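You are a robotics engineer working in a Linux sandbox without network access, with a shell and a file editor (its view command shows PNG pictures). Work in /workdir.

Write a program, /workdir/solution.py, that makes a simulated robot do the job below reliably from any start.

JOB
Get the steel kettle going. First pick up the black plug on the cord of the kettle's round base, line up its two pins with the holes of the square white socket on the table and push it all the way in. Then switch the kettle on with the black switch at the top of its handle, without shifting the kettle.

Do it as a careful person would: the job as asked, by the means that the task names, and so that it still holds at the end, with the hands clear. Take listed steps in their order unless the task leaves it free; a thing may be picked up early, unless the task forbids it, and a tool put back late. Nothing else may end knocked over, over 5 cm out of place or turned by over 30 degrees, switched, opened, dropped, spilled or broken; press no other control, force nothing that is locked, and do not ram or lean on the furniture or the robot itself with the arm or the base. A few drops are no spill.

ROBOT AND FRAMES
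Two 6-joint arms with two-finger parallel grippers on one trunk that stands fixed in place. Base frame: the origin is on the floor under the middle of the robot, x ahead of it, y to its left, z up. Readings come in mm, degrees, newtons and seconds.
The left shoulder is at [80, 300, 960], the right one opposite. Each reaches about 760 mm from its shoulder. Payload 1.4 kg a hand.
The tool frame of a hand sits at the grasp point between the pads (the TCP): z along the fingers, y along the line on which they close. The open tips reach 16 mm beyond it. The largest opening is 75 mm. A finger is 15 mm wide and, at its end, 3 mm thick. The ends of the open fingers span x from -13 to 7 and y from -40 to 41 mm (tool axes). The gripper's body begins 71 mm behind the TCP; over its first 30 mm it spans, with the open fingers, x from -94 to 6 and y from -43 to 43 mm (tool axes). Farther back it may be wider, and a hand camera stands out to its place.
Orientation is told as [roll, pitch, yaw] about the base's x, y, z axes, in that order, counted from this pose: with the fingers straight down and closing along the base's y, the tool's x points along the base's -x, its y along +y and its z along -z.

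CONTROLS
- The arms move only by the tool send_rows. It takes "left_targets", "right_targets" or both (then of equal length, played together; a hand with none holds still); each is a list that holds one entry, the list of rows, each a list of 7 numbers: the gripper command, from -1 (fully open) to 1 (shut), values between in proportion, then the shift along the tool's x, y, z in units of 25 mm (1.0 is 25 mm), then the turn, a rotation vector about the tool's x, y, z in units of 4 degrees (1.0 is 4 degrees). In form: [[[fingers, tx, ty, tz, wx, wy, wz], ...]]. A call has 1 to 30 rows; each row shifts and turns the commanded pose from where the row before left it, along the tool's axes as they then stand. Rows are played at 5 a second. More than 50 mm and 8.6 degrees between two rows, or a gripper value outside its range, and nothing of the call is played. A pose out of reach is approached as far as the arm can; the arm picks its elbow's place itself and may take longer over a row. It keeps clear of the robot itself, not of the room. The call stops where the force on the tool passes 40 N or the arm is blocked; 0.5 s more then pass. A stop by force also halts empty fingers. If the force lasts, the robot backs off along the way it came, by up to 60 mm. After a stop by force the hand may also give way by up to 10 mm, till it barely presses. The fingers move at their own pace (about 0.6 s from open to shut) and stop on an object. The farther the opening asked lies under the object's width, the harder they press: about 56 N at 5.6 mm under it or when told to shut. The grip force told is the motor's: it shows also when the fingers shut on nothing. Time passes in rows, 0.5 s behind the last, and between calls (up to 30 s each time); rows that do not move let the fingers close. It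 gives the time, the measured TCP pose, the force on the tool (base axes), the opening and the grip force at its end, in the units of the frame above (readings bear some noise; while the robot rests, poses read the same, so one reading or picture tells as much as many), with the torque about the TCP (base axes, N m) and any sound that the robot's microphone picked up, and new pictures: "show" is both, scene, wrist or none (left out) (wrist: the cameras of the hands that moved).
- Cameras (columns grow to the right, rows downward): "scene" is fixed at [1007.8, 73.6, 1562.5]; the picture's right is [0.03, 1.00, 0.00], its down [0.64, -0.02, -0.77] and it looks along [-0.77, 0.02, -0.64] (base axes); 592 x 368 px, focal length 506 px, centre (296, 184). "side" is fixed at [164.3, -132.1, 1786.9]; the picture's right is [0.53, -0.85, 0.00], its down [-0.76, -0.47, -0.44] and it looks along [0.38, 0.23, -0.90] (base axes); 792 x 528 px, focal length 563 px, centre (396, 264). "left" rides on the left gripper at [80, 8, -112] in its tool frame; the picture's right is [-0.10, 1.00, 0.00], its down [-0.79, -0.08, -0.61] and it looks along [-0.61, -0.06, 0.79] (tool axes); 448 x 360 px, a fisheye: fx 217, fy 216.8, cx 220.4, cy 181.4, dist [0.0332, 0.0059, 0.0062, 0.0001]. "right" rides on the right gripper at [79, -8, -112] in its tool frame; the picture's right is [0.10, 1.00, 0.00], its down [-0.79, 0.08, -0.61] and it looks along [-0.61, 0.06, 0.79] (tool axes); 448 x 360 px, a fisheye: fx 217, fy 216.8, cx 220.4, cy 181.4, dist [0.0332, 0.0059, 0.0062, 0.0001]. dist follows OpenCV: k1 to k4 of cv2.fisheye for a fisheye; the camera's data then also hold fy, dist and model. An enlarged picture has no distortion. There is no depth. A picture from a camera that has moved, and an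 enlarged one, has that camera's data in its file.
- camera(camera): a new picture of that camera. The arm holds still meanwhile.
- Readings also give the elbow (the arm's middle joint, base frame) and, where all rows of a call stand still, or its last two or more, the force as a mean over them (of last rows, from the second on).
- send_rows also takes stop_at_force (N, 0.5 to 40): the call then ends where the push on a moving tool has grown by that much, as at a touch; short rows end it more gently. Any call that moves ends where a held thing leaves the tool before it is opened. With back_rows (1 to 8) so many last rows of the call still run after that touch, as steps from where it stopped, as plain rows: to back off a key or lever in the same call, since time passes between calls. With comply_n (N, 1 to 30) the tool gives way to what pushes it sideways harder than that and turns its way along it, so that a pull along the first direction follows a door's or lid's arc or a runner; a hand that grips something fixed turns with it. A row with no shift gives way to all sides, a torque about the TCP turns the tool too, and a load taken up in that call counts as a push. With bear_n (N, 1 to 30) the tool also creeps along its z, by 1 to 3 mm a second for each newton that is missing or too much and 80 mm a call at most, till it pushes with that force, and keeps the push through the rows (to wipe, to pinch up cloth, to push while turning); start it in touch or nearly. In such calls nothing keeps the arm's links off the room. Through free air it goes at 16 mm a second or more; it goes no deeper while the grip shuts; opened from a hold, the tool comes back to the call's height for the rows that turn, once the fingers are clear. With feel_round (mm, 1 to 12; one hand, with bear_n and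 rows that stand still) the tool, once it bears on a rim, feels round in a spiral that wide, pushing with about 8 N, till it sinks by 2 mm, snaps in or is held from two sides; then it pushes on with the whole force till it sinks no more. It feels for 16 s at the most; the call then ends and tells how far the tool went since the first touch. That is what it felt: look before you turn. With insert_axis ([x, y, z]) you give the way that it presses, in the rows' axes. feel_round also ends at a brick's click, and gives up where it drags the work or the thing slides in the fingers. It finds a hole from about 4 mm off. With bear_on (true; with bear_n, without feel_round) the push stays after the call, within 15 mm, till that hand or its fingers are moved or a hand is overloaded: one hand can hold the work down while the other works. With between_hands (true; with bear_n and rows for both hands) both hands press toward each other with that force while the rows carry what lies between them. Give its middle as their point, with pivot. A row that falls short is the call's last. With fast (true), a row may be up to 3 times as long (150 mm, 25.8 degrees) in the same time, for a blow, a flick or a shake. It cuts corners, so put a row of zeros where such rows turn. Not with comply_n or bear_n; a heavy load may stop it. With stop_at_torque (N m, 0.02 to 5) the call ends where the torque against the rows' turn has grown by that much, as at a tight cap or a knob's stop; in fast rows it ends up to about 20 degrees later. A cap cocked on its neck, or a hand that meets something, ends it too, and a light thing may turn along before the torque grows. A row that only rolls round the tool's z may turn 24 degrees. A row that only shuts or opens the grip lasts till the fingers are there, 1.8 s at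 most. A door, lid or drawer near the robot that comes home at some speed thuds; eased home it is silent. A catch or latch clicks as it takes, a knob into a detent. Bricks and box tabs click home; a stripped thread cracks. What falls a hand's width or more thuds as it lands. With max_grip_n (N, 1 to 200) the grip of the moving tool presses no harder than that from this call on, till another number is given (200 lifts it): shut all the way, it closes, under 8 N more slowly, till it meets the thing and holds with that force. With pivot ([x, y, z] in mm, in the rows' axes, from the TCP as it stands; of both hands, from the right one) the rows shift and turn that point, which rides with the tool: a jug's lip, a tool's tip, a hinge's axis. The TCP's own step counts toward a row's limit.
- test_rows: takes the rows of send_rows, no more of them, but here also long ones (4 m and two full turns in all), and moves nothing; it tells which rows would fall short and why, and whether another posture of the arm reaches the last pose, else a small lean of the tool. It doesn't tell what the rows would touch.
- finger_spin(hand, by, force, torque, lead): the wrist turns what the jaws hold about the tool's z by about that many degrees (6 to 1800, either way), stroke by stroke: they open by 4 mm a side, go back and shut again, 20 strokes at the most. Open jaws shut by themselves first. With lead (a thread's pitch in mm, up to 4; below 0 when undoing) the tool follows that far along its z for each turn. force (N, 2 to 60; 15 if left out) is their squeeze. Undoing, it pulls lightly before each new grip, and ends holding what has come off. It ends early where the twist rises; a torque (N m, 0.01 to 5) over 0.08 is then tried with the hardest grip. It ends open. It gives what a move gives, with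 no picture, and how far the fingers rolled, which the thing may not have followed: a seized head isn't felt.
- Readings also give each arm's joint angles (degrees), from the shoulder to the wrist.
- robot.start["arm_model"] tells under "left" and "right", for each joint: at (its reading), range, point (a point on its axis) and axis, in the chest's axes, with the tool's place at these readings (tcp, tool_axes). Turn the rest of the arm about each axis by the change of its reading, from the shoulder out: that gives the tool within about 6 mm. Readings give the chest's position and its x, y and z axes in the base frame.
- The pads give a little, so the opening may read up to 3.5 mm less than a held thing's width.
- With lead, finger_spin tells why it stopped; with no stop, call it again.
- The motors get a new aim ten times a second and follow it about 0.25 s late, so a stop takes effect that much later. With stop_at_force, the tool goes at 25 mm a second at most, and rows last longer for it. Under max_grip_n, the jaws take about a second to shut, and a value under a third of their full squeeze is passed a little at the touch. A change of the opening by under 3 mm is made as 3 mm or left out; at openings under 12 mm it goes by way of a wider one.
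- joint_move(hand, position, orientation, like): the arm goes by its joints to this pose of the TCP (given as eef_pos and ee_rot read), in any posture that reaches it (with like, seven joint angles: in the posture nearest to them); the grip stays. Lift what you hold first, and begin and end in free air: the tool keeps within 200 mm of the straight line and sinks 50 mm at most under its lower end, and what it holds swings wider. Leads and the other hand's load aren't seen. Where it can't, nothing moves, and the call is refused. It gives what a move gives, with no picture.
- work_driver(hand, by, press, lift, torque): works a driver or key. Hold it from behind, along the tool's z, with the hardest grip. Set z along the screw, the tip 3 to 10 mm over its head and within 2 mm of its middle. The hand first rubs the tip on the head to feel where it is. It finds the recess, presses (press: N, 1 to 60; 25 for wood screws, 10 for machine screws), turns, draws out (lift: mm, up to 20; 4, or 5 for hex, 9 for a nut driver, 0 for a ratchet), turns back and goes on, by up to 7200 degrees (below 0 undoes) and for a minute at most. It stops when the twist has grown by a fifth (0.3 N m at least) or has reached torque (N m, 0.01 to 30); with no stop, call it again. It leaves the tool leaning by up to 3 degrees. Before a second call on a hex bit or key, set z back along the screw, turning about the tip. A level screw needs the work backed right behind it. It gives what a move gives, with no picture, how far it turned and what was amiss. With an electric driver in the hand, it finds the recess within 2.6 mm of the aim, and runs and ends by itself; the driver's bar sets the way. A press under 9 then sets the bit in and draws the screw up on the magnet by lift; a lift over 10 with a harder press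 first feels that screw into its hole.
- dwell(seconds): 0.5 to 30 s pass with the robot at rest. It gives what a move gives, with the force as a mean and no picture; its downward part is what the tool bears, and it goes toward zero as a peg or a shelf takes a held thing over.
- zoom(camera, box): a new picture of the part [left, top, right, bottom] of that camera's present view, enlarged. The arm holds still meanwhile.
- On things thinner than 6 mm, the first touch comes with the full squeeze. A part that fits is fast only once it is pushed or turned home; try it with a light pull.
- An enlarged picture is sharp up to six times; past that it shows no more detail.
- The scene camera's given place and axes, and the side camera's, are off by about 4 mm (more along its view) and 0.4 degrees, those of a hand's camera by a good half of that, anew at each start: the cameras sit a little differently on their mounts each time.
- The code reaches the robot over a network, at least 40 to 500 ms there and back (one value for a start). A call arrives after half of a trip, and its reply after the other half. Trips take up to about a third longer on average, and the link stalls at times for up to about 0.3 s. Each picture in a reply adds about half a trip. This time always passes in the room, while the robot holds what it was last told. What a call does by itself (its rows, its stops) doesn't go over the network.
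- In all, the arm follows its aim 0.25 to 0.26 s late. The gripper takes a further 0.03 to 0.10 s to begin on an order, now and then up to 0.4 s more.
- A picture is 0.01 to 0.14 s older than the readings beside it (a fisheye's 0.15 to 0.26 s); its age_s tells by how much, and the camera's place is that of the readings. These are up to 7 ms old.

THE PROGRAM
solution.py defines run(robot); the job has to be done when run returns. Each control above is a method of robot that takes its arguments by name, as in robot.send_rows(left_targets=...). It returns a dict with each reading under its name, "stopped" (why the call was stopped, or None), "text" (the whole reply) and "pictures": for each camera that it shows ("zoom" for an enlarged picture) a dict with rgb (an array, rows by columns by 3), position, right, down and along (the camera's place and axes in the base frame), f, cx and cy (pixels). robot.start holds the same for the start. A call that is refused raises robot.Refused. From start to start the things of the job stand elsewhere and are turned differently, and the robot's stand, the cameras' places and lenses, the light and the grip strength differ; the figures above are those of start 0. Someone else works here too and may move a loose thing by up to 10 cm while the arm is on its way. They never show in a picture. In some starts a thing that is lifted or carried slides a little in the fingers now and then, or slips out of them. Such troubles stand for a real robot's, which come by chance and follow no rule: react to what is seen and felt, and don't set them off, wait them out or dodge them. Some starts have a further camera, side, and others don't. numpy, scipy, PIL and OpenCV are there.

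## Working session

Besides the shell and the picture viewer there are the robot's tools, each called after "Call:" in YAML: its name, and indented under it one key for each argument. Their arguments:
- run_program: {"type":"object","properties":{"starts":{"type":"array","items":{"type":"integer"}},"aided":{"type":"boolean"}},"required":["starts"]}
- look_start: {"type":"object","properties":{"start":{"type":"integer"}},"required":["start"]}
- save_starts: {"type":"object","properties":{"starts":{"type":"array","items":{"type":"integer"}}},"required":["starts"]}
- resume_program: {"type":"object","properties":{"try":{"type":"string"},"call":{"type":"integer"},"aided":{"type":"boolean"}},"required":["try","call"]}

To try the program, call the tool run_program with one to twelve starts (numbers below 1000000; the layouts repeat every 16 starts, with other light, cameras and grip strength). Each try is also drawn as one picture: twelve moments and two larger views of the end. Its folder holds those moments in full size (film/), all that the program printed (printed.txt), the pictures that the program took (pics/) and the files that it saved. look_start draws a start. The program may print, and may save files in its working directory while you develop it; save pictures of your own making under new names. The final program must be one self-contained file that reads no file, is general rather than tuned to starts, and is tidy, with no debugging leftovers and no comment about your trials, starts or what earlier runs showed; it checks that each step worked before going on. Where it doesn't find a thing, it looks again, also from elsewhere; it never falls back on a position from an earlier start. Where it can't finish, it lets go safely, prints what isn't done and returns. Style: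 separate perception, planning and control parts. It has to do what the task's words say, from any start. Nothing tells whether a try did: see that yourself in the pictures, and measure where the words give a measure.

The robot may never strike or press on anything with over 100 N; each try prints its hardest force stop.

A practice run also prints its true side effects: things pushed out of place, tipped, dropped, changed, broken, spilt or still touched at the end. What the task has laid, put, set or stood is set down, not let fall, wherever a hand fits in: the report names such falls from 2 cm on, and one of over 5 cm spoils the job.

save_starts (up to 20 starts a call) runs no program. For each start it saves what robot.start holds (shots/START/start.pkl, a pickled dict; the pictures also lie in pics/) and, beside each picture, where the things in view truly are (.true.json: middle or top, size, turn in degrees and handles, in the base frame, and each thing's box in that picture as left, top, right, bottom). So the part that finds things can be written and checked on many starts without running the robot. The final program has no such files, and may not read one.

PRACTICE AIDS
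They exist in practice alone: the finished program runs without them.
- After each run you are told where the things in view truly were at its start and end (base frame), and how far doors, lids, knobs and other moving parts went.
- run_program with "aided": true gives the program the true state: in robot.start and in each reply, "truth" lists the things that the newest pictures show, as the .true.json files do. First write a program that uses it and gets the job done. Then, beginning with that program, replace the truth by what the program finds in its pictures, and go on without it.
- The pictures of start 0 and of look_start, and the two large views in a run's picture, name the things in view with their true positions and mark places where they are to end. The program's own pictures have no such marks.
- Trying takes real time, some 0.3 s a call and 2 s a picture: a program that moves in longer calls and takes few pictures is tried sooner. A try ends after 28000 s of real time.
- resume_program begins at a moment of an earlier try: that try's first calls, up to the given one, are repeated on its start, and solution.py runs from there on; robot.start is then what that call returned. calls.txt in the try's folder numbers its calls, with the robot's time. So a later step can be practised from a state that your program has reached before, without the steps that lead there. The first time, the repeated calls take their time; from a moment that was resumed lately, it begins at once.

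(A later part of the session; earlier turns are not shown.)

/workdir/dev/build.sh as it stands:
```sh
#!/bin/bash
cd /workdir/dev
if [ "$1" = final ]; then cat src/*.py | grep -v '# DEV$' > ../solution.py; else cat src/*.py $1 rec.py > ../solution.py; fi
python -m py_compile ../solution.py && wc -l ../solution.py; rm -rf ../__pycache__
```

View /workdir/out/a.png

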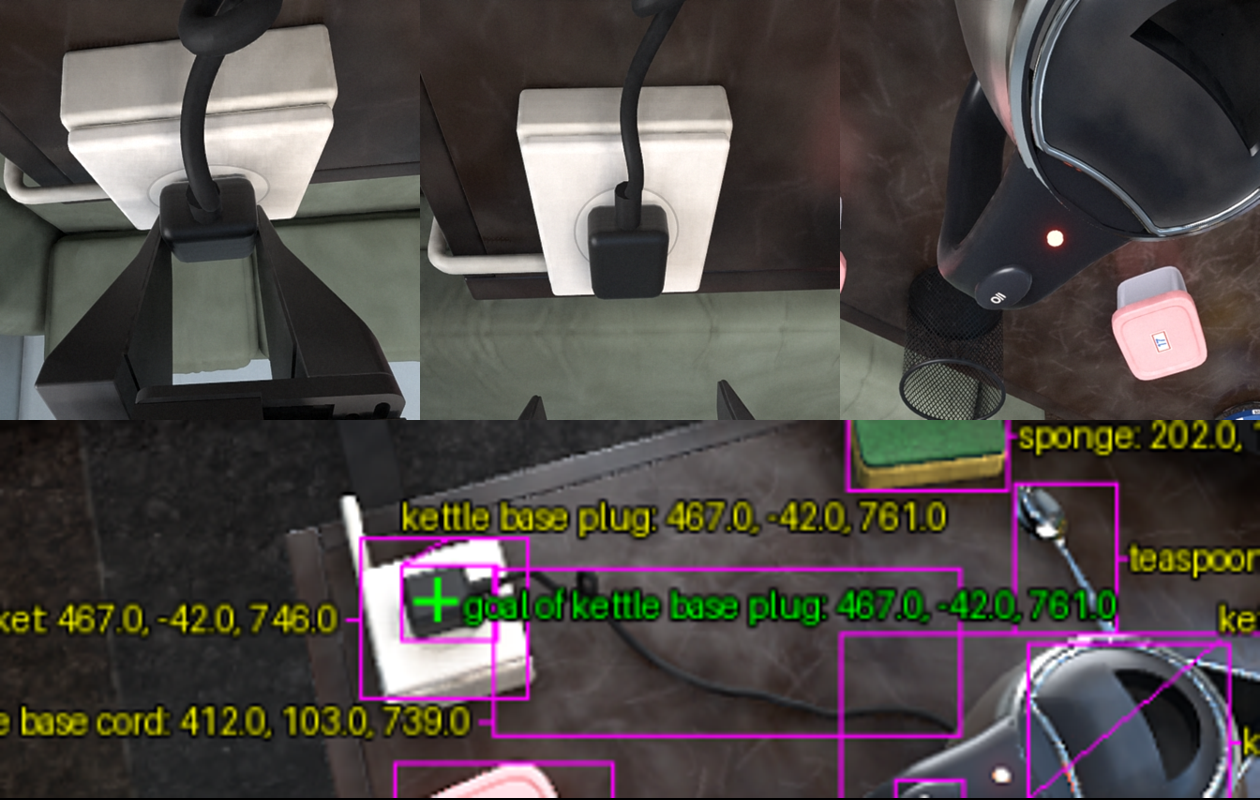

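View /workdir/runs/029_start1246/film.png

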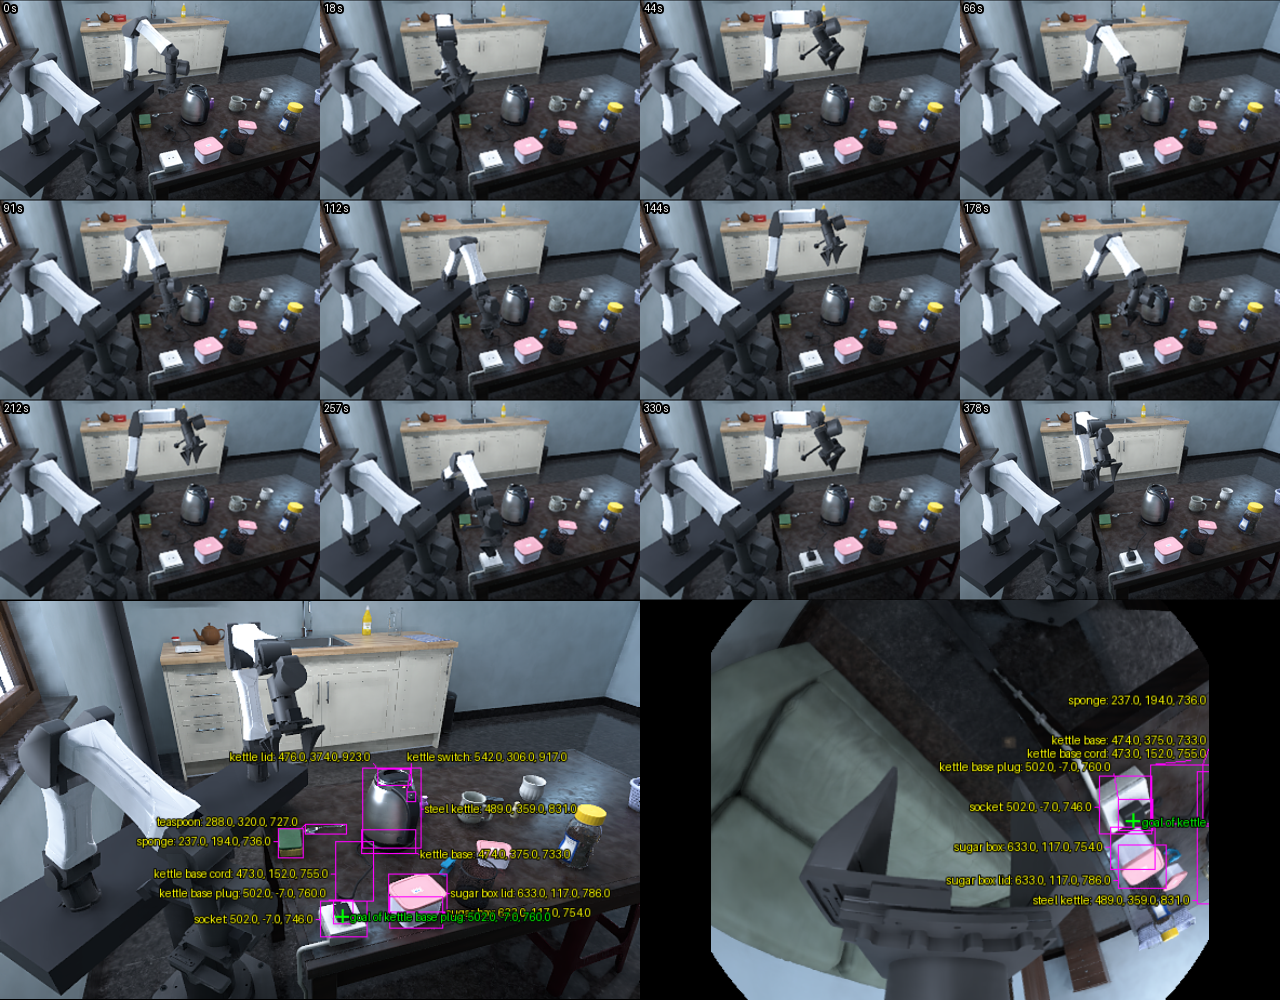

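Call:
run_program:
  starts: [48213,731906,250114,606387,93550,417772,858041,12999,564320,339478,777781,190235]

```text
start 48213: the program ran to its end; ended at 262 s after 165 calls; force stops 0; side effects: none; picture: runs/030_start48213/film.png
truly, at the start (base frame, mm): kettle base plug middle [391.0, 183.0, 741.0], turned 101.0 degrees; socket middle [537.0, -42.0, 746.0], turned -135.0 degrees; kettle switch middle [578.0, 270.0, 922.0], turned to -0.0 degrees (shut 0.0, open 12.0); teaspoon middle [324.0, 284.0, 727.0], turned -129.0 degrees; sponge middle [272.0, 159.0, 736.0]; kettle lid middle [511.0, 338.0, 923.0], turned to -0.0 degrees (shut 0.0, open 85.0); steel kettle middle [524.0, 324.0, 831.0], turned -45.0 degrees; kettle base middle [509.0, 339.0, 733.0], turned -135.0 degrees; kettle base cord middle [483.0, 181.0, 734.0]; small purple bottle cap middle [569.0, 506.0, 786.0], turned -135.0 degrees; small purple bottle middle [569.0, 506.0, 755.0], turned -135.0 degrees; small blue stapler arm middle [704.0, 273.0, 741.0], turned to -0.0 degrees (shut 0.0, open 13.0); small blue stapler middle [704.0, 272.0, 730.0], turned -100.0 degrees; sugar box lid middle [668.0, 81.0, 786.0], turned -127.0 degrees; sugar box middle [668.0, 81.0, 754.0], turned -127.0 degrees
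truly, at the end (base frame, mm): kettle base plug middle [537.0, -42.0, 760.0], turned -135.0 degrees; socket middle [537.0, -42.0, 746.0], turned -135.0 degrees; kettle switch middle [578.0, 271.0, 917.0], turned to 12.0 degrees (shut 0.0, open 12.0); sponge middle [272.0, 159.0, 736.0]; kettle lid middle [511.0, 338.0, 923.0], turned to -0.0 degrees (shut 0.0, open 85.0); teaspoon middle [324.0, 284.0, 727.0], turned -129.0 degrees; kettle base cord middle [511.0, 116.0, 740.0]; steel kettle middle [524.0, 324.0, 831.0], turned -45.0 degrees; kettle base middle [509.0, 339.0, 733.0], turned -135.0 degrees
truly, parts that move: kettle switch turns from 0 (shut) to 12 (open) degrees: -0 at the start, -0 to 12 on the way, 12 at the end; kettle lid turns from 0 (shut) to 85 (open) degrees: -0 at the start, -0 to -0 on the way, -0 at the end; small blue stapler arm turns from 0 (shut) to 13 (open) degrees: -0 at the start, -0 to -0 on the way, -0 at the end
The plug is in and the kettle's lamp is lit.

start 731906: the program ran to its end; ended at 167 s after 115 calls; force stops 0; side effects: none; picture: runs/030_start731906/film.png
truly, at the start (base frame, mm): kettle base plug middle [422.0, 160.0, 741.0], turned -39.0 degrees; socket middle [467.0, 28.0, 746.0], turned -135.0 degrees; kettle switch middle [508.0, 341.0, 922.0], turned to -0.0 degrees (shut 0.0, open 12.0); kettle lid middle [440.0, 409.0, 923.0], turned to -0.0 degrees (shut 0.0, open 85.0); teaspoon middle [253.0, 355.0, 727.0], turned -129.0 degrees; steel kettle middle [454.0, 395.0, 831.0], turned -45.0 degrees; sponge middle [202.0, 230.0, 736.0]; kettle base cord middle [419.0, 195.0, 730.0]; kettle base middle [438.0, 410.0, 733.0], turned -135.0 degrees; sugar box lid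 middle [598.0, 152.0, 786.0], turned -127.0 degrees; small purple bottle cap middle [499.0, 576.0, 786.0], turned -135.0 degrees; sugar box middle [598.0, 152.0, 754.0], turned -127.0 degrees; small blue stapler arm middle [633.0, 343.0, 741.0], turned to -0.0 degrees (shut 0.0, open 13.0); small purple bottle middle [499.0, 576.0, 755.0], turned -135.0 degrees; small blue stapler middle [633.0, 343.0, 730.0], turned -100.0 degrees; black mesh pen cup middle [711.0, 265.0, 769.0], turned -135.0 degrees
truly, at the end (base frame, mm): kettle base plug middle [467.0, 28.0, 760.0], turned -135.0 degrees; socket middle [467.0, 28.0, 746.0], turned -135.0 degrees; kettle switch middle [507.0, 342.0, 917.0], turned to 12.0 degrees (shut 0.0, open 12.0); kettle base cord middle [415.0, 173.0, 734.0]; sponge middle [202.0, 230.0, 736.0]; kettle lid middle [441.0, 409.0, 923.0], turned to -0.0 degrees (shut 0.0, open 85.0); teaspoon middle [253.0, 355.0, 727.0], turned -129.0 degrees; sugar box lid middle [598.0, 152.0, 786.0], turned -127.0 degrees; steel kettle middle [454.0, 394.0, 831.0], turned -45.0 degrees; sugar box middle [598.0, 152.0, 754.0], turned -127.0 degrees; kettle base middle [438.0, 410.0, 733.0], turned -135.0 degrees
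truly, parts that move: kettle switch turns from 0 (shut) to 12 (open) degrees: -0 at the start, -0 to 12 on the way, 12 at the end; kettle lid turns from 0 (shut) to 85 (open) degrees: -0 at the start, -0 to -0 on the way, -0 at the end; small blue stapler arm turns from 0 (shut) to 13 (open) degrees: -0 at the start, -0 to -0 on the way, -0 at the end
The plug is in and the kettle's lamp is lit.

start 250114: the program ran to its end; ended at 174 s after 107 calls; force stops 0; side effects: none; picture: runs/030_start250114/film.png
truly, at the start (base frame, mm): kettle base plug middle [422.0, 160.0, 741.0], turned -39.0 degrees; socket middle [467.0, 28.0, 746.0], turned -135.0 degrees; kettle switch middle [508.0, 341.0, 922.0], turned to -0.0 degrees (shut 0.0, open 12.0); kettle lid middle [440.0, 409.0, 923.0], turned to -0.0 degrees (shut 0.0, open 85.0); teaspoon middle [253.0, 355.0, 727.0], turned -129.0 degrees; steel kettle middle [454.0, 395.0, 831.0], turned -45.0 degrees; sponge middle [202.0, 230.0, 736.0]; kettle base cord middle [419.0, 195.0, 730.0]; kettle base middle [438.0, 410.0, 733.0], turned -135.0 degrees; sugar box lid middle [598.0, 152.0, 786.0], turned -127.0 degrees; small purple bottle cap middle [499.0, 576.0, 786.0], turned -135.0 degrees; sugar box middle [598.0, 152.0, 754.0], turned -127.0 degrees; small blue stapler arm middle [633.0, 343.0, 741.0], turned to -0.0 degrees (shut 0.0, open 13.0); small purple bottle middle [499.0, 576.0, 755.0], turned -135.0 degrees; small blue stapler middle [633.0, 343.0, 730.0], turned -100.0 degrees; black mesh pen cup middle [711.0, 265.0, 769.0], turned -135.0 degrees
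truly, at the end (base frame, mm): kettle base plug middle [467.0, 28.0, 760.0], turned -135.0 degrees; socket middle [467.0, 28.0, 746.0], turned -135.0 degrees; kettle switch middle [507.0, 342.0, 917.0], turned to 12.0 degrees (shut 0.0, open 12.0); kettle base cord middle [415.0, 173.0, 734.0]; sponge middle [202.0, 230.0, 736.0]; kettle lid middle [441.0, 409.0, 923.0], turned to -0.0 degrees (shut 0.0, open 85.0); teaspoon middle [253.0, 355.0, 727.0], turned -129.0 degrees; sugar box lid middle [598.0, 152.0, 786.0], turned -127.0 degrees; steel kettle middle [454.0, 394.0, 831.0], turned -45.0 degrees; sugar box middle [598.0, 152.0, 754.0], turned -127.0 degrees; kettle base middle [438.0, 410.0, 733.0], turned -135.0 degrees
truly, parts that move: kettle switch turns from 0 (shut) to 12 (open) degrees: -0 at the start, -0 to 12 on the way, 12 at the end; kettle lid turns from 0 (shut) to 85 (open) degrees: -0 at the start, -0 to -0 on the way, -0 at the end; small blue stapler arm turns from 0 (shut) to 13 (open) degrees: -0 at the start, -0 to -0 on the way, -0 at the end
The plug is in and the kettle's lamp is lit.

start 606387: the program ran to its end; ended at 186 s after 106 calls; force stops 0; side effects: none; picture: runs/030_start606387/film.png
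truly, at the start (base frame, mm): kettle base plug middle [282.0, 186.0, 741.0], turned 64.0 degrees; socket middle [431.0, -7.0, 746.0], turned -135.0 degrees; kettle switch middle [472.0, 305.0, 922.0], turned to -0.0 degrees (shut 0.0, open 12.0); kettle lid middle [405.0, 374.0, 923.0], turned to -0.0 degrees (shut 0.0, open 85.0); steel kettle middle [418.0, 359.0, 831.0], turned -45.0 degrees; small blue stapler arm middle [598.0, 308.0, 741.0], turned to -0.0 degrees (shut 0.0, open 13.0); small blue stapler middle [598.0, 308.0, 730.0], turned -100.0 degrees; kettle base middle [403.0, 375.0, 733.0], turned -135.0 degrees; sugar box lid middle [562.0, 117.0, 786.0], turned -127.0 degrees; kettle base cord middle [368.0, 184.0, 735.0]; black mesh pen cup middle [675.0, 230.0, 769.0], turned -135.0 degrees; sugar box middle [562.0, 117.0, 754.0], turned -127.0 degrees; small pink-lidded box lid middle [700.0, 403.0, 761.0], turned -163.0 degrees; small pink-lidded box middle [700.0, 403.0, 741.0], turned -163.0 degrees; teaspoon middle [218.0, 320.0, 727.0], turned -129.0 degrees; patterned mug middle [620.0, 585.0, 763.0], turned -20.0 degrees
truly, at the end (base frame, mm): kettle base plug middle [431.0, -7.0, 760.0], turned -135.0 degrees; socket middle [431.0, -7.0, 746.0], turned -135.0 degrees; kettle switch middle [472.0, 306.0, 917.0], turned to 12.0 degrees (shut 0.0, open 12.0); kettle lid middle [405.0, 373.0, 923.0], turned to -0.0 degrees (shut 0.0, open 85.0); kettle base cord middle [378.0, 140.0, 740.0]; sponge middle [166.0, 194.0, 736.0]; steel kettle middle [418.0, 359.0, 831.0], turned -45.0 degrees; sugar box lid middle [562.0, 117.0, 786.0], turned -127.0 degrees; teaspoon middle [218.0, 320.0, 727.0], turned -129.0 degrees; sugar box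 middle [562.0, 117.0, 754.0], turned -127.0 degrees; kettle base middle [403.0, 374.0, 733.0], turned -135.0 degrees; small blue stapler arm middle [598.0, 308.0, 741.0], turned to -0.0 degrees (shut 0.0, open 13.0); small blue stapler middle [598.0, 308.0, 730.0], turned -100.0 degrees
truly, parts that move: kettle switch turns from 0 (shut) to 12 (open) degrees: -0 at the start, -0 to 12 on the way, 12 at the end; kettle lid turns from 0 (shut) to 85 (open) degrees: -0 at the start, -0 to -0 on the way, -0 at the end; small blue stapler arm turns from 0 (shut) to 13 (open) degrees: -0 at the start, -0 to -0 on the way, -0 at the end
The plug is in and the kettle's lamp is lit.

start 93550: the program ran to its end; ended at 257 s after 151 calls; force stops 0; side effects: none; picture: runs/030_start93550/film.png
truly, at the start (base frame, mm): kettle base plug middle [394.0, 184.0, 741.0], turned 70.0 degrees; socket middle [502.0, -7.0, 746.0], turned -135.0 degrees; kettle switch middle [543.0, 305.0, 922.0], turned to -0.0 degrees (shut 0.0, open 12.0); teaspoon middle [288.0, 320.0, 727.0], turned -129.0 degrees; kettle lid middle [476.0, 374.0, 923.0], turned to -0.0 degrees (shut 0.0, open 85.0); sponge middle [237.0, 194.0, 736.0]; steel kettle middle [489.0, 359.0, 831.0], turned -45.0 degrees; kettle base middle [474.0, 375.0, 733.0], turned -135.0 degrees; kettle base cord middle [464.0, 192.0, 733.0]; small purple bottle cap middle [534.0, 541.0, 786.0], turned -135.0 degrees; small purple bottle middle [534.0, 541.0, 755.0], turned -135.0 degrees; sugar box lid middle [633.0, 117.0, 786.0], turned -127.0 degrees; small blue stapler arm middle [668.0, 308.0, 741.0], turned to -0.0 degrees (shut 0.0, open 13.0); small blue stapler middle [668.0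, 308.0, 730.0], turned -100.0 degrees; sugar box middle [633.0, 117.0, 754.0], turned -127.0 degrees
truly, at the end (base frame, mm): kettle base plug middle [502.0, -7.0, 760.0], turned -135.0 degrees; socket middle [502.0, -7.0, 746.0], turned -135.0 degrees; kettle switch middle [542.0, 306.0, 917.0], turned to 12.0 degrees (shut 0.0, open 12.0); sponge middle [237.0, 194.0, 736.0]; kettle lid middle [476.0, 374.0, 923.0], turned to -0.0 degrees (shut 0.0, open 85.0); kettle base cord middle [476.0, 153.0, 744.0]; teaspoon middle [288.0, 320.0, 727.0], turned -129.0 degrees; steel kettle middle [489.0, 359.0, 831.0], turned -45.0 degrees; sugar box lid middle [633.0, 117.0, 786.0], turned -127.0 degrees; kettle base middle [474.0, 375.0, 733.0], turned -135.0 degrees; sugar box middle [633.0, 117.0, 754.0], turned -127.0 degrees
truly, parts that move: kettle switch turns from 0 (shut) to 12 (open) degrees: -0 at the start, -0 to 12 on the way, 12 at the end; kettle lid turns from 0 (shut) to 85 (open) degrees: -0 at the start, -0 to -0 on the way, -0 at the end; small blue stapler arm turns from 0 (shut) to 13 (open) degrees: -0 at the start, -0 to -0 on the way, -0 at the end
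The plug is in and the kettle's lamp is lit.

start 417772: the program ran to its end; ended at 199 s after 113 calls; force stops 0; side effects: none; picture: runs/030_start417772/film.png
truly, at the start (base frame, mm): kettle base plug middle [402.0, 48.0, 741.0], turned 133.0 degrees; socket middle [467.0, -42.0, 746.0], turned -135.0 degrees; kettle switch middle [508.0, 270.0, 922.0], turned to -0.0 degrees (shut 0.0, open 12.0); kettle lid middle [440.0, 338.0, 923.0], turned to -0.0 degrees (shut 0.0, open 85.0); steel kettle middle [454.0, 324.0, 831.0], turned -45.0 degrees; teaspoon middle [253.0, 284.0, 727.0], turned -129.0 degrees; kettle base middle [438.0, 339.0, 733.0], turned -135.0 degrees; sponge middle [202.0, 159.0, 736.0]; kettle base cord middle [462.0, 171.0, 733.0]; small purple bottle cap middle [499.0, 506.0, 786.0], turned -135.0 degrees; small purple bottle middle [499.0, 506.0, 755.0], turned -135.0 degrees; small blue stapler arm middle [633.0, 273.0, 741.0], turned to -0.0 degrees (shut 0.0, open 13.0); small blue stapler middle [633.0, 272.0, 730.0], turned -100.0 degrees; sugar box lid middle [598.0, 81.0, 786.0], turned -127.0 degrees; sugar box middle [598.0, 81.0, 754.0], turned -127.0 degrees; black mesh pen cup middle [711.0, 194.0, 769.0], turned -135.0 degrees
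truly, at the end (base frame, mm): kettle base plug middle [467.0, -43.0, 760.0], turned -135.0 degrees; socket middle [467.0, -42.0, 746.0], turned -135.0 degrees; kettle switch middle [506.0, 271.0, 917.0], turned to 12.0 degrees (shut 0.0, open 12.0); kettle lid middle [440.0, 339.0, 923.0], turned to -0.0 degrees (shut 0.0, open 85.0); sponge middle [202.0, 159.0, 736.0]; kettle base cord middle [441.0, 128.0, 745.0]; teaspoon middle [253.0, 284.0, 727.0], turned -129.0 degrees; steel kettle middle [454.0, 324.0, 831.0], turned -45.0 degrees; kettle base middle [438.0, 339.0, 733.0], turned -135.0 degrees; sugar box lid middle [598.0, 81.0, 786.0], turned -127.0 degrees; sugar box middle [598.0, 81.0, 754.0], turned -127.0 degrees
truly, parts that move: kettle switch turns from 0 (shut) to 12 (open) degrees: -0 at the start, -0 to 12 on the way, 12 at the end; kettle lid turns from 0 (shut) to 85 (open) degrees: -0 at the start, -0 to -0 on the way, -0 at the end; small blue stapler arm turns from 0 (shut) to 13 (open) degrees: -0 at the start, -0 to -0 on the way, -0 at the end
The plug is in and the kettle's lamp is lit.

start 858041: the program ran to its end; ended at 1620 s after 508 calls; force stops 0; side effects: none; picture: runs/030_start858041/film.png
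truly, at the start (base frame, mm): kettle base plug middle [362.0, 243.0, 741.0], turned -33.0 degrees; socket middle [467.0, -42.0, 746.0], turned -135.0 degrees; kettle switch middle [508.0, 270.0, 922.0], turned to -0.0 degrees (shut 0.0, open 12.0); kettle lid middle [440.0, 338.0, 923.0], turned to -0.0 degrees (shut 0.0, open 85.0); steel kettle middle [454.0, 324.0, 831.0], turned -45.0 degrees; teaspoon middle [253.0, 284.0, 727.0], turned -129.0 degrees; kettle base cord middle [355.0, 180.0, 749.0]; kettle base middle [438.0, 339.0, 733.0], turned -135.0 degrees; sponge middle [202.0, 159.0, 736.0]; small purple bottle cap middle [499.0, 506.0, 786.0], turned -135.0 degrees; small purple bottle middle [499.0, 506.0, 755.0], turned -135.0 degrees; small blue stapler arm middle [633.0, 273.0, 741.0], turned to -0.0 degrees (shut 0.0, open 13.0); small blue stapler middle [633.0, 272.0, 730.0], turned -100.0 degrees; sugar box lid middle [598.0, 81.0, 786.0], turned -127.0 degrees; sugar box middle [598.0, 81.0, 754.0], turned -127.0 degrees; black mesh pen cup middle [711.0, 194.0, 769.0], turned -135.0 degrees
truly, at the end (base frame, mm): kettle base plug middle [304.0, 229.0, 740.0], turned 55.0 degrees; socket middle [467.0, -42.0, 746.0], turned -135.0 degrees; kettle switch middle [509.0, 271.0, 922.0], turned to -0.0 degrees (shut 0.0, open 12.0); kettle lid middle [441.0, 338.0, 923.0], turned to -0.0 degrees (shut 0.0, open 85.0); kettle base cord middle [321.0, 176.0, 744.0]; sponge middle [202.0, 159.0, 736.0]; teaspoon middle [253.0, 284.0, 727.0], turned -129.0 degrees; steel kettle middle [455.0, 324.0, 831.0], turned -44.0 degrees; kettle base middle [438.0, 339.0, 733.0], turned -135.0 degrees; sugar box lid middle [598.0, 81.0, 786.0], turned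 -127.0 degrees; sugar box middle [598.0, 81.0, 754.0], turned -127.0 degrees
truly, parts that move: kettle switch turns from 0 (shut) to 12 (open) degrees: -0 at the start, -0 to -0 on the way, -0 at the end; kettle lid turns from 0 (shut) to 85 (open) degrees: -0 at the start, -0 to -0 on the way, -0 at the end; small blue stapler arm turns from 0 (shut) to 13 (open) degrees: -0 at the start, -0 to -0 on the way, -0 at the end; steel stapler arm turns from 0 (shut) to 13 (open) degrees: -0 at the start, -0 to -0 on the way, -0 at the end
Plugging in broke off: the socket isn't where it should be.
Plugging in broke off: there is no room to carry the plug.
Plugging in broke off: a pose was out of reach.
A first try broke off: a pose was out of reach.
Plugging in broke off: the plug lies where the hand can't take it.
Plugging in broke off: the plug lies where the hand can't take it.
Plugging in broke off: the plug lies where the hand can't take it.
Plugging in broke off: the plug lies where the hand can't take it.
Plugging in broke off: the plug lies where the hand can't take it.
Plugging in broke off: the plug lies where the hand can't take it.
Not done: the plug is not in the socket and the kettle is not switched on (the plug did not go in).

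start 12999: the program ran to its end; ended at 172 s after 111 calls; force stops 0; side effects: none; picture: runs/030_start12999/film.png
truly, at the start (base frame, mm): kettle base plug middle [415.0, 187.0, 741.0], turned -131.0 degrees; socket middle [467.0, -42.0, 746.0], turned -135.0 degrees; kettle switch middle [508.0, 270.0, 922.0], turned to -0.0 degrees (shut 0.0, open 12.0); kettle lid middle [440.0, 338.0, 923.0], turned to -0.0 degrees (shut 0.0, open 85.0); steel kettle middle [454.0, 324.0, 831.0], turned -45.0 degrees; teaspoon middle [253.0, 284.0, 727.0], turned -129.0 degrees; kettle base middle [438.0, 339.0, 733.0], turned -135.0 degrees; kettle base cord middle [405.0, 190.0, 729.0]; sponge middle [202.0, 159.0, 736.0]; small purple bottle cap middle [499.0, 506.0, 786.0], turned -135.0 degrees; small purple bottle middle [499.0, 506.0, 755.0], turned -135.0 degrees; small blue stapler arm middle [633.0, 273.0, 741.0], turned to -0.0 degrees (shut 0.0, open 13.0); small blue stapler middle [633.0, 272.0, 730.0], turned -100.0 degrees; sugar box lid middle [598.0, 81.0, 786.0], turned -127.0 degrees; sugar box middle [598.0, 81.0, 754.0], turned -127.0 degrees; black mesh pen cup middle [711.0, 194.0, 769.0], turned -135.0 degrees
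truly, at the end (base frame, mm): kettle base plug middle [467.0, -43.0, 760.0], turned -135.0 degrees; socket middle [467.0, -42.0, 746.0], turned -135.0 degrees; kettle switch middle [507.0, 271.0, 917.0], turned to 12.0 degrees (shut 0.0, open 12.0); kettle lid middle [441.0, 338.0, 923.0], turned to -0.0 degrees (shut 0.0, open 85.0); sponge middle [202.0, 159.0, 736.0]; kettle base cord middle [422.0, 106.0, 733.0]; teaspoon middle [253.0, 284.0, 727.0], turned -129.0 degrees; steel kettle middle [454.0, 324.0, 831.0], turned -45.0 degrees; sugar box lid middle [598.0, 81.0, 786.0], turned -127.0 degrees; kettle base middle [438.0, 339.0, 733.0], turned -135.0 degrees; sugar box middle [598.0, 81.0, 754.0], turned -127.0 degrees
truly, parts that move: kettle switch turns from 0 (shut) to 12 (open) degrees: -0 at the start, -0 to 12 on the way, 12 at the end; kettle lid turns from 0 (shut) to 85 (open) degrees: -0 at the start, -0 to -0 on the way, -0 at the end; small blue stapler arm turns from 0 (shut) to 13 (open) degrees: -0 at the start, -0 to -0 on the way, -0 at the end
The plug is in and the kettle's lamp is lit.

start 564320: the program ran to its end; ended at 223 s after 122 calls; force stops 0; side effects: none; picture: runs/030_start564320/film.png
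truly, at the start (base frame, mm): kettle base plug middle [430.0, 157.0, 741.0], turned 32.0 degrees; socket middle [502.0, -78.0, 746.0], turned -135.0 degrees; kettle switch middle [543.0, 235.0, 922.0], turned to -0.0 degrees (shut 0.0, open 12.0); kettle lid middle [476.0, 303.0, 923.0], turned to -0.0 degrees (shut 0.0, open 85.0); teaspoon middle [288.0, 249.0, 727.0], turned -129.0 degrees; steel kettle middle [489.0, 289.0, 831.0], turned -45.0 degrees; kettle base middle [474.0, 304.0, 733.0], turned -135.0 degrees; sponge middle [237.0, 124.0, 736.0]; kettle base cord middle [465.0, 129.0, 740.0]; small purple bottle cap middle [534.0, 470.0, 786.0], turned -135.0 degrees; small purple bottle middle [534.0, 470.0, 755.0], turned -135.0 degrees; small blue stapler arm middle [668.0, 237.0, 741.0], turned to -0.0 degrees (shut 0.0, open 13.0); small blue stapler middle [668.0, 237.0, 730.0], turned -100.0 degrees; sugar box lid middle [633.0, 46.0, 786.0], turned -127.0 degrees; sugar box middle [633.0, 46.0, 754.0], turned -127.0 degrees
truly, at the end (base frame, mm): kettle base plug middle [502.0, -78.0, 760.0], turned -135.0 degrees; socket middle [502.0, -78.0, 746.0], turned -135.0 degrees; kettle switch middle [543.0, 235.0, 917.0], turned to 12.0 degrees (shut 0.0, open 12.0); kettle lid middle [476.0, 302.0, 923.0], turned to -0.0 degrees (shut 0.0, open 85.0); sponge middle [237.0, 124.0, 736.0]; teaspoon middle [288.0, 249.0, 727.0], turned -129.0 degrees; kettle base cord middle [453.0, 70.0, 740.0]; steel kettle middle [489.0, 288.0, 831.0], turned -44.0 degrees; kettle base middle [474.0, 303.0, 733.0], turned -134.0 degrees; sugar box lid middle [633.0, 46.0, 786.0], turned -127.0 degrees; sugar box middle [633.0, 46.0, 754.0], turned -127.0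 degrees
truly, parts that move: kettle switch turns from 0 (shut) to 12 (open) degrees: -0 at the start, -0 to 12 on the way, 12 at the end; kettle lid turns from 0 (shut) to 85 (open) degrees: -0 at the start, -0 to -0 on the way, -0 at the end; small blue stapler arm turns from 0 (shut) to 13 (open) degrees: -0 at the start, -0 to -0 on the way, -0 at the end
The plug is in and the kettle's lamp is lit.

start 339478: the program ran to its end; ended at 224 s after 122 calls; force stops 0; side effects: none; picture: runs/030_start339478/film.png
truly, at the start (base frame, mm): kettle base plug middle [425.0, -21.0, 741.0], turned 83.0 degrees; socket middle [502.0, -78.0, 746.0], turned -135.0 degrees; kettle switch middle [543.0, 235.0, 922.0], turned to -0.0 degrees (shut 0.0, open 12.0); kettle lid middle [476.0, 303.0, 923.0], turned to -0.0 degrees (shut 0.0, open 85.0); teaspoon middle [288.0, 249.0, 727.0], turned -129.0 degrees; steel kettle middle [489.0, 289.0, 831.0], turned -45.0 degrees; kettle base middle [474.0, 304.0, 733.0], turned -135.0 degrees; sponge middle [237.0, 124.0, 736.0]; kettle base cord middle [475.0, 98.0, 731.0]; small blue stapler arm middle [668.0, 237.0, 741.0], turned to -0.0 degrees (shut 0.0, open 13.0); small blue stapler middle [668.0, 237.0, 730.0], turned -100.0 degrees; sugar box lid middle [633.0, 46.0, 786.0], turned -127.0 degrees; sugar box middle [633.0, 46.0, 754.0], turned -127.0 degrees
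truly, at the end (base frame, mm): kettle base plug middle [502.0, -78.0, 760.0], turned -135.0 degrees; socket middle [502.0, -78.0, 746.0], turned -135.0 degrees; kettle switch middle [542.0, 236.0, 917.0], turned to 12.0 degrees (shut 0.0, open 12.0); kettle lid middle [476.0, 303.0, 923.0], turned to -0.0 degrees (shut 0.0, open 85.0); sponge middle [237.0, 124.0, 736.0]; teaspoon middle [288.0, 249.0, 727.0], turned -129.0 degrees; steel kettle middle [489.0, 289.0, 831.0], turned -45.0 degrees; kettle base cord middle [452.0, 73.0, 738.0]; kettle base middle [474.0, 304.0, 733.0], turned -135.0 degrees; sugar box lid middle [633.0, 46.0, 786.0], turned -127.0 degrees; sugar box middle [633.0, 46.0, 754.0], turned -127.0 degrees
truly, parts that move: kettle switch turns from 0 (shut) to 12 (open) degrees: -0 at the start, -0 to 12 on the way, 12 at the end; kettle lid turns from 0 (shut) to 85 (open) degrees: -0 at the start, -0 to -0 on the way, -0 at the end; small blue stapler arm turns from 0 (shut) to 13 (open) degrees: -0 at the start, -0 to -0 on the way, -0 at the end
The plug is in and the kettle's lamp is lit.

start 777781: the program ran to its end; ended at 253 s after 159 calls; force stops 0; side effects: none; picture: runs/030_start777781/film.png
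truly, at the start (base frame, mm): kettle base plug middle [391.0, 183.0, 741.0], turned 101.0 degrees; socket middle [537.0, -42.0, 746.0], turned -135.0 degrees; kettle switch middle [578.0, 270.0, 922.0], turned to -0.0 degrees (shut 0.0, open 12.0); teaspoon middle [324.0, 284.0, 727.0], turned -129.0 degrees; sponge middle [272.0, 159.0, 736.0]; kettle lid middle [511.0, 338.0, 923.0], turned to -0.0 degrees (shut 0.0, open 85.0); steel kettle middle [524.0, 324.0, 831.0], turned -45.0 degrees; kettle base middle [509.0, 339.0, 733.0], turned -135.0 degrees; kettle base cord middle [483.0, 181.0, 734.0]; small purple bottle cap middle [569.0, 506.0, 786.0], turned -135.0 degrees; small purple bottle middle [569.0, 506.0, 755.0], turned -135.0 degrees; small blue stapler arm middle [704.0, 273.0, 741.0], turned to -0.0 degrees (shut 0.0, open 13.0); small blue stapler middle [704.0, 272.0, 730.0], turned -100.0 degrees; sugar box lid middle [668.0, 81.0, 786.0], turned -127.0 degrees; sugar box middle [668.0, 81.0, 754.0], turned -127.0 degrees
truly, at the end (base frame, mm): kettle base plug middle [537.0, -43.0, 760.0], turned -135.0 degrees; socket middle [537.0, -42.0, 746.0], turned -135.0 degrees; kettle switch middle [578.0, 271.0, 917.0], turned to 12.0 degrees (shut 0.0, open 12.0); sponge middle [272.0, 159.0, 736.0]; kettle lid middle [511.0, 338.0, 923.0], turned to -0.0 degrees (shut 0.0, open 85.0); teaspoon middle [324.0, 284.0, 727.0], turned -129.0 degrees; kettle base cord middle [511.0, 116.0, 740.0]; steel kettle middle [524.0, 324.0, 831.0], turned -45.0 degrees; kettle base middle [509.0, 339.0, 733.0], turned -135.0 degrees
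truly, parts that move: kettle switch turns from 0 (shut) to 12 (open) degrees: -0 at the start, -0 to 12 on the way, 12 at the end; kettle lid turns from 0 (shut) to 85 (open) degrees: -0 at the start, -0 to -0 on the way, -0 at the end; small blue stapler arm turns from 0 (shut) to 13 (open) degrees: -0 at the start, -0 to -0 on the way, -0 at the end
The plug is in and the kettle's lamp is lit.

start 190235: the program ran to its end; ended at 175 s after 116 calls; force stops 0; side effects: none; picture: runs/030_start190235/film.png
truly, at the start (base frame, mm): kettle base plug middle [368.0, 229.0, 741.0], turned -17.0 degrees; socket middle [467.0, -42.0, 746.0], turned -135.0 degrees; kettle switch middle [508.0, 270.0, 922.0], turned to -0.0 degrees (shut 0.0, open 12.0); kettle lid middle [440.0, 338.0, 923.0], turned to -0.0 degrees (shut 0.0, open 85.0); steel kettle middle [454.0, 324.0, 831.0], turned -45.0 degrees; teaspoon middle [253.0, 284.0, 727.0], turned -129.0 degrees; kettle base cord middle [379.0, 168.0, 744.0]; kettle base middle [438.0, 339.0, 733.0], turned -135.0 degrees; sponge middle [202.0, 159.0, 736.0]; small purple bottle cap middle [499.0, 506.0, 786.0], turned -135.0 degrees; small purple bottle middle [499.0, 506.0, 755.0], turned -135.0 degrees; small blue stapler arm middle [633.0, 273.0, 741.0], turned to -0.0 degrees (shut 0.0, open 13.0); small blue stapler middle [633.0, 272.0, 730.0], turned -100.0 degrees; sugar box lid middle [598.0, 81.0, 786.0], turned -127.0 degrees; sugar box middle [598.0, 81.0, 754.0], turned -127.0 degrees; black mesh pen cup middle [711.0, 194.0, 769.0], turned -135.0 degrees
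truly, at the end (base frame, mm): kettle base plug middle [467.0, -43.0, 760.0], turned -135.0 degrees; socket middle [467.0, -42.0, 746.0], turned -135.0 degrees; kettle switch middle [508.0, 271.0, 917.0], turned to 12.0 degrees (shut 0.0, open 12.0); kettle lid middle [441.0, 338.0, 923.0], turned to -0.0 degrees (shut 0.0, open 85.0); sponge middle [202.0, 159.0, 736.0]; kettle base cord middle [412.0, 103.0, 739.0]; teaspoon middle [253.0, 284.0, 727.0], turned -129.0 degrees; steel kettle middle [454.0, 323.0, 831.0], turned -44.0 degrees; sugar box lid middle [598.0, 81.0, 786.0], turned -127.0 degrees; kettle base middle [439.0, 339.0, 733.0], turned -134.0 degrees; sugar box middle [598.0, 81.0, 754.0], turned -127.0 degrees
truly, parts that move: kettle switch turns from 0 (shut) to 12 (open) degrees: -0 at the start, -0 to 12 on the way, 12 at the end; kettle lid turns from 0 (shut) to 85 (open) degrees: -0 at the start, -0 to -0 on the way, -0 at the end; small blue stapler arm turns from 0 (shut) to 13 (open) degrees: -0 at the start, -0 to -0 on the way, -0 at the end
The plug is in and the kettle's lamp is lit.
```

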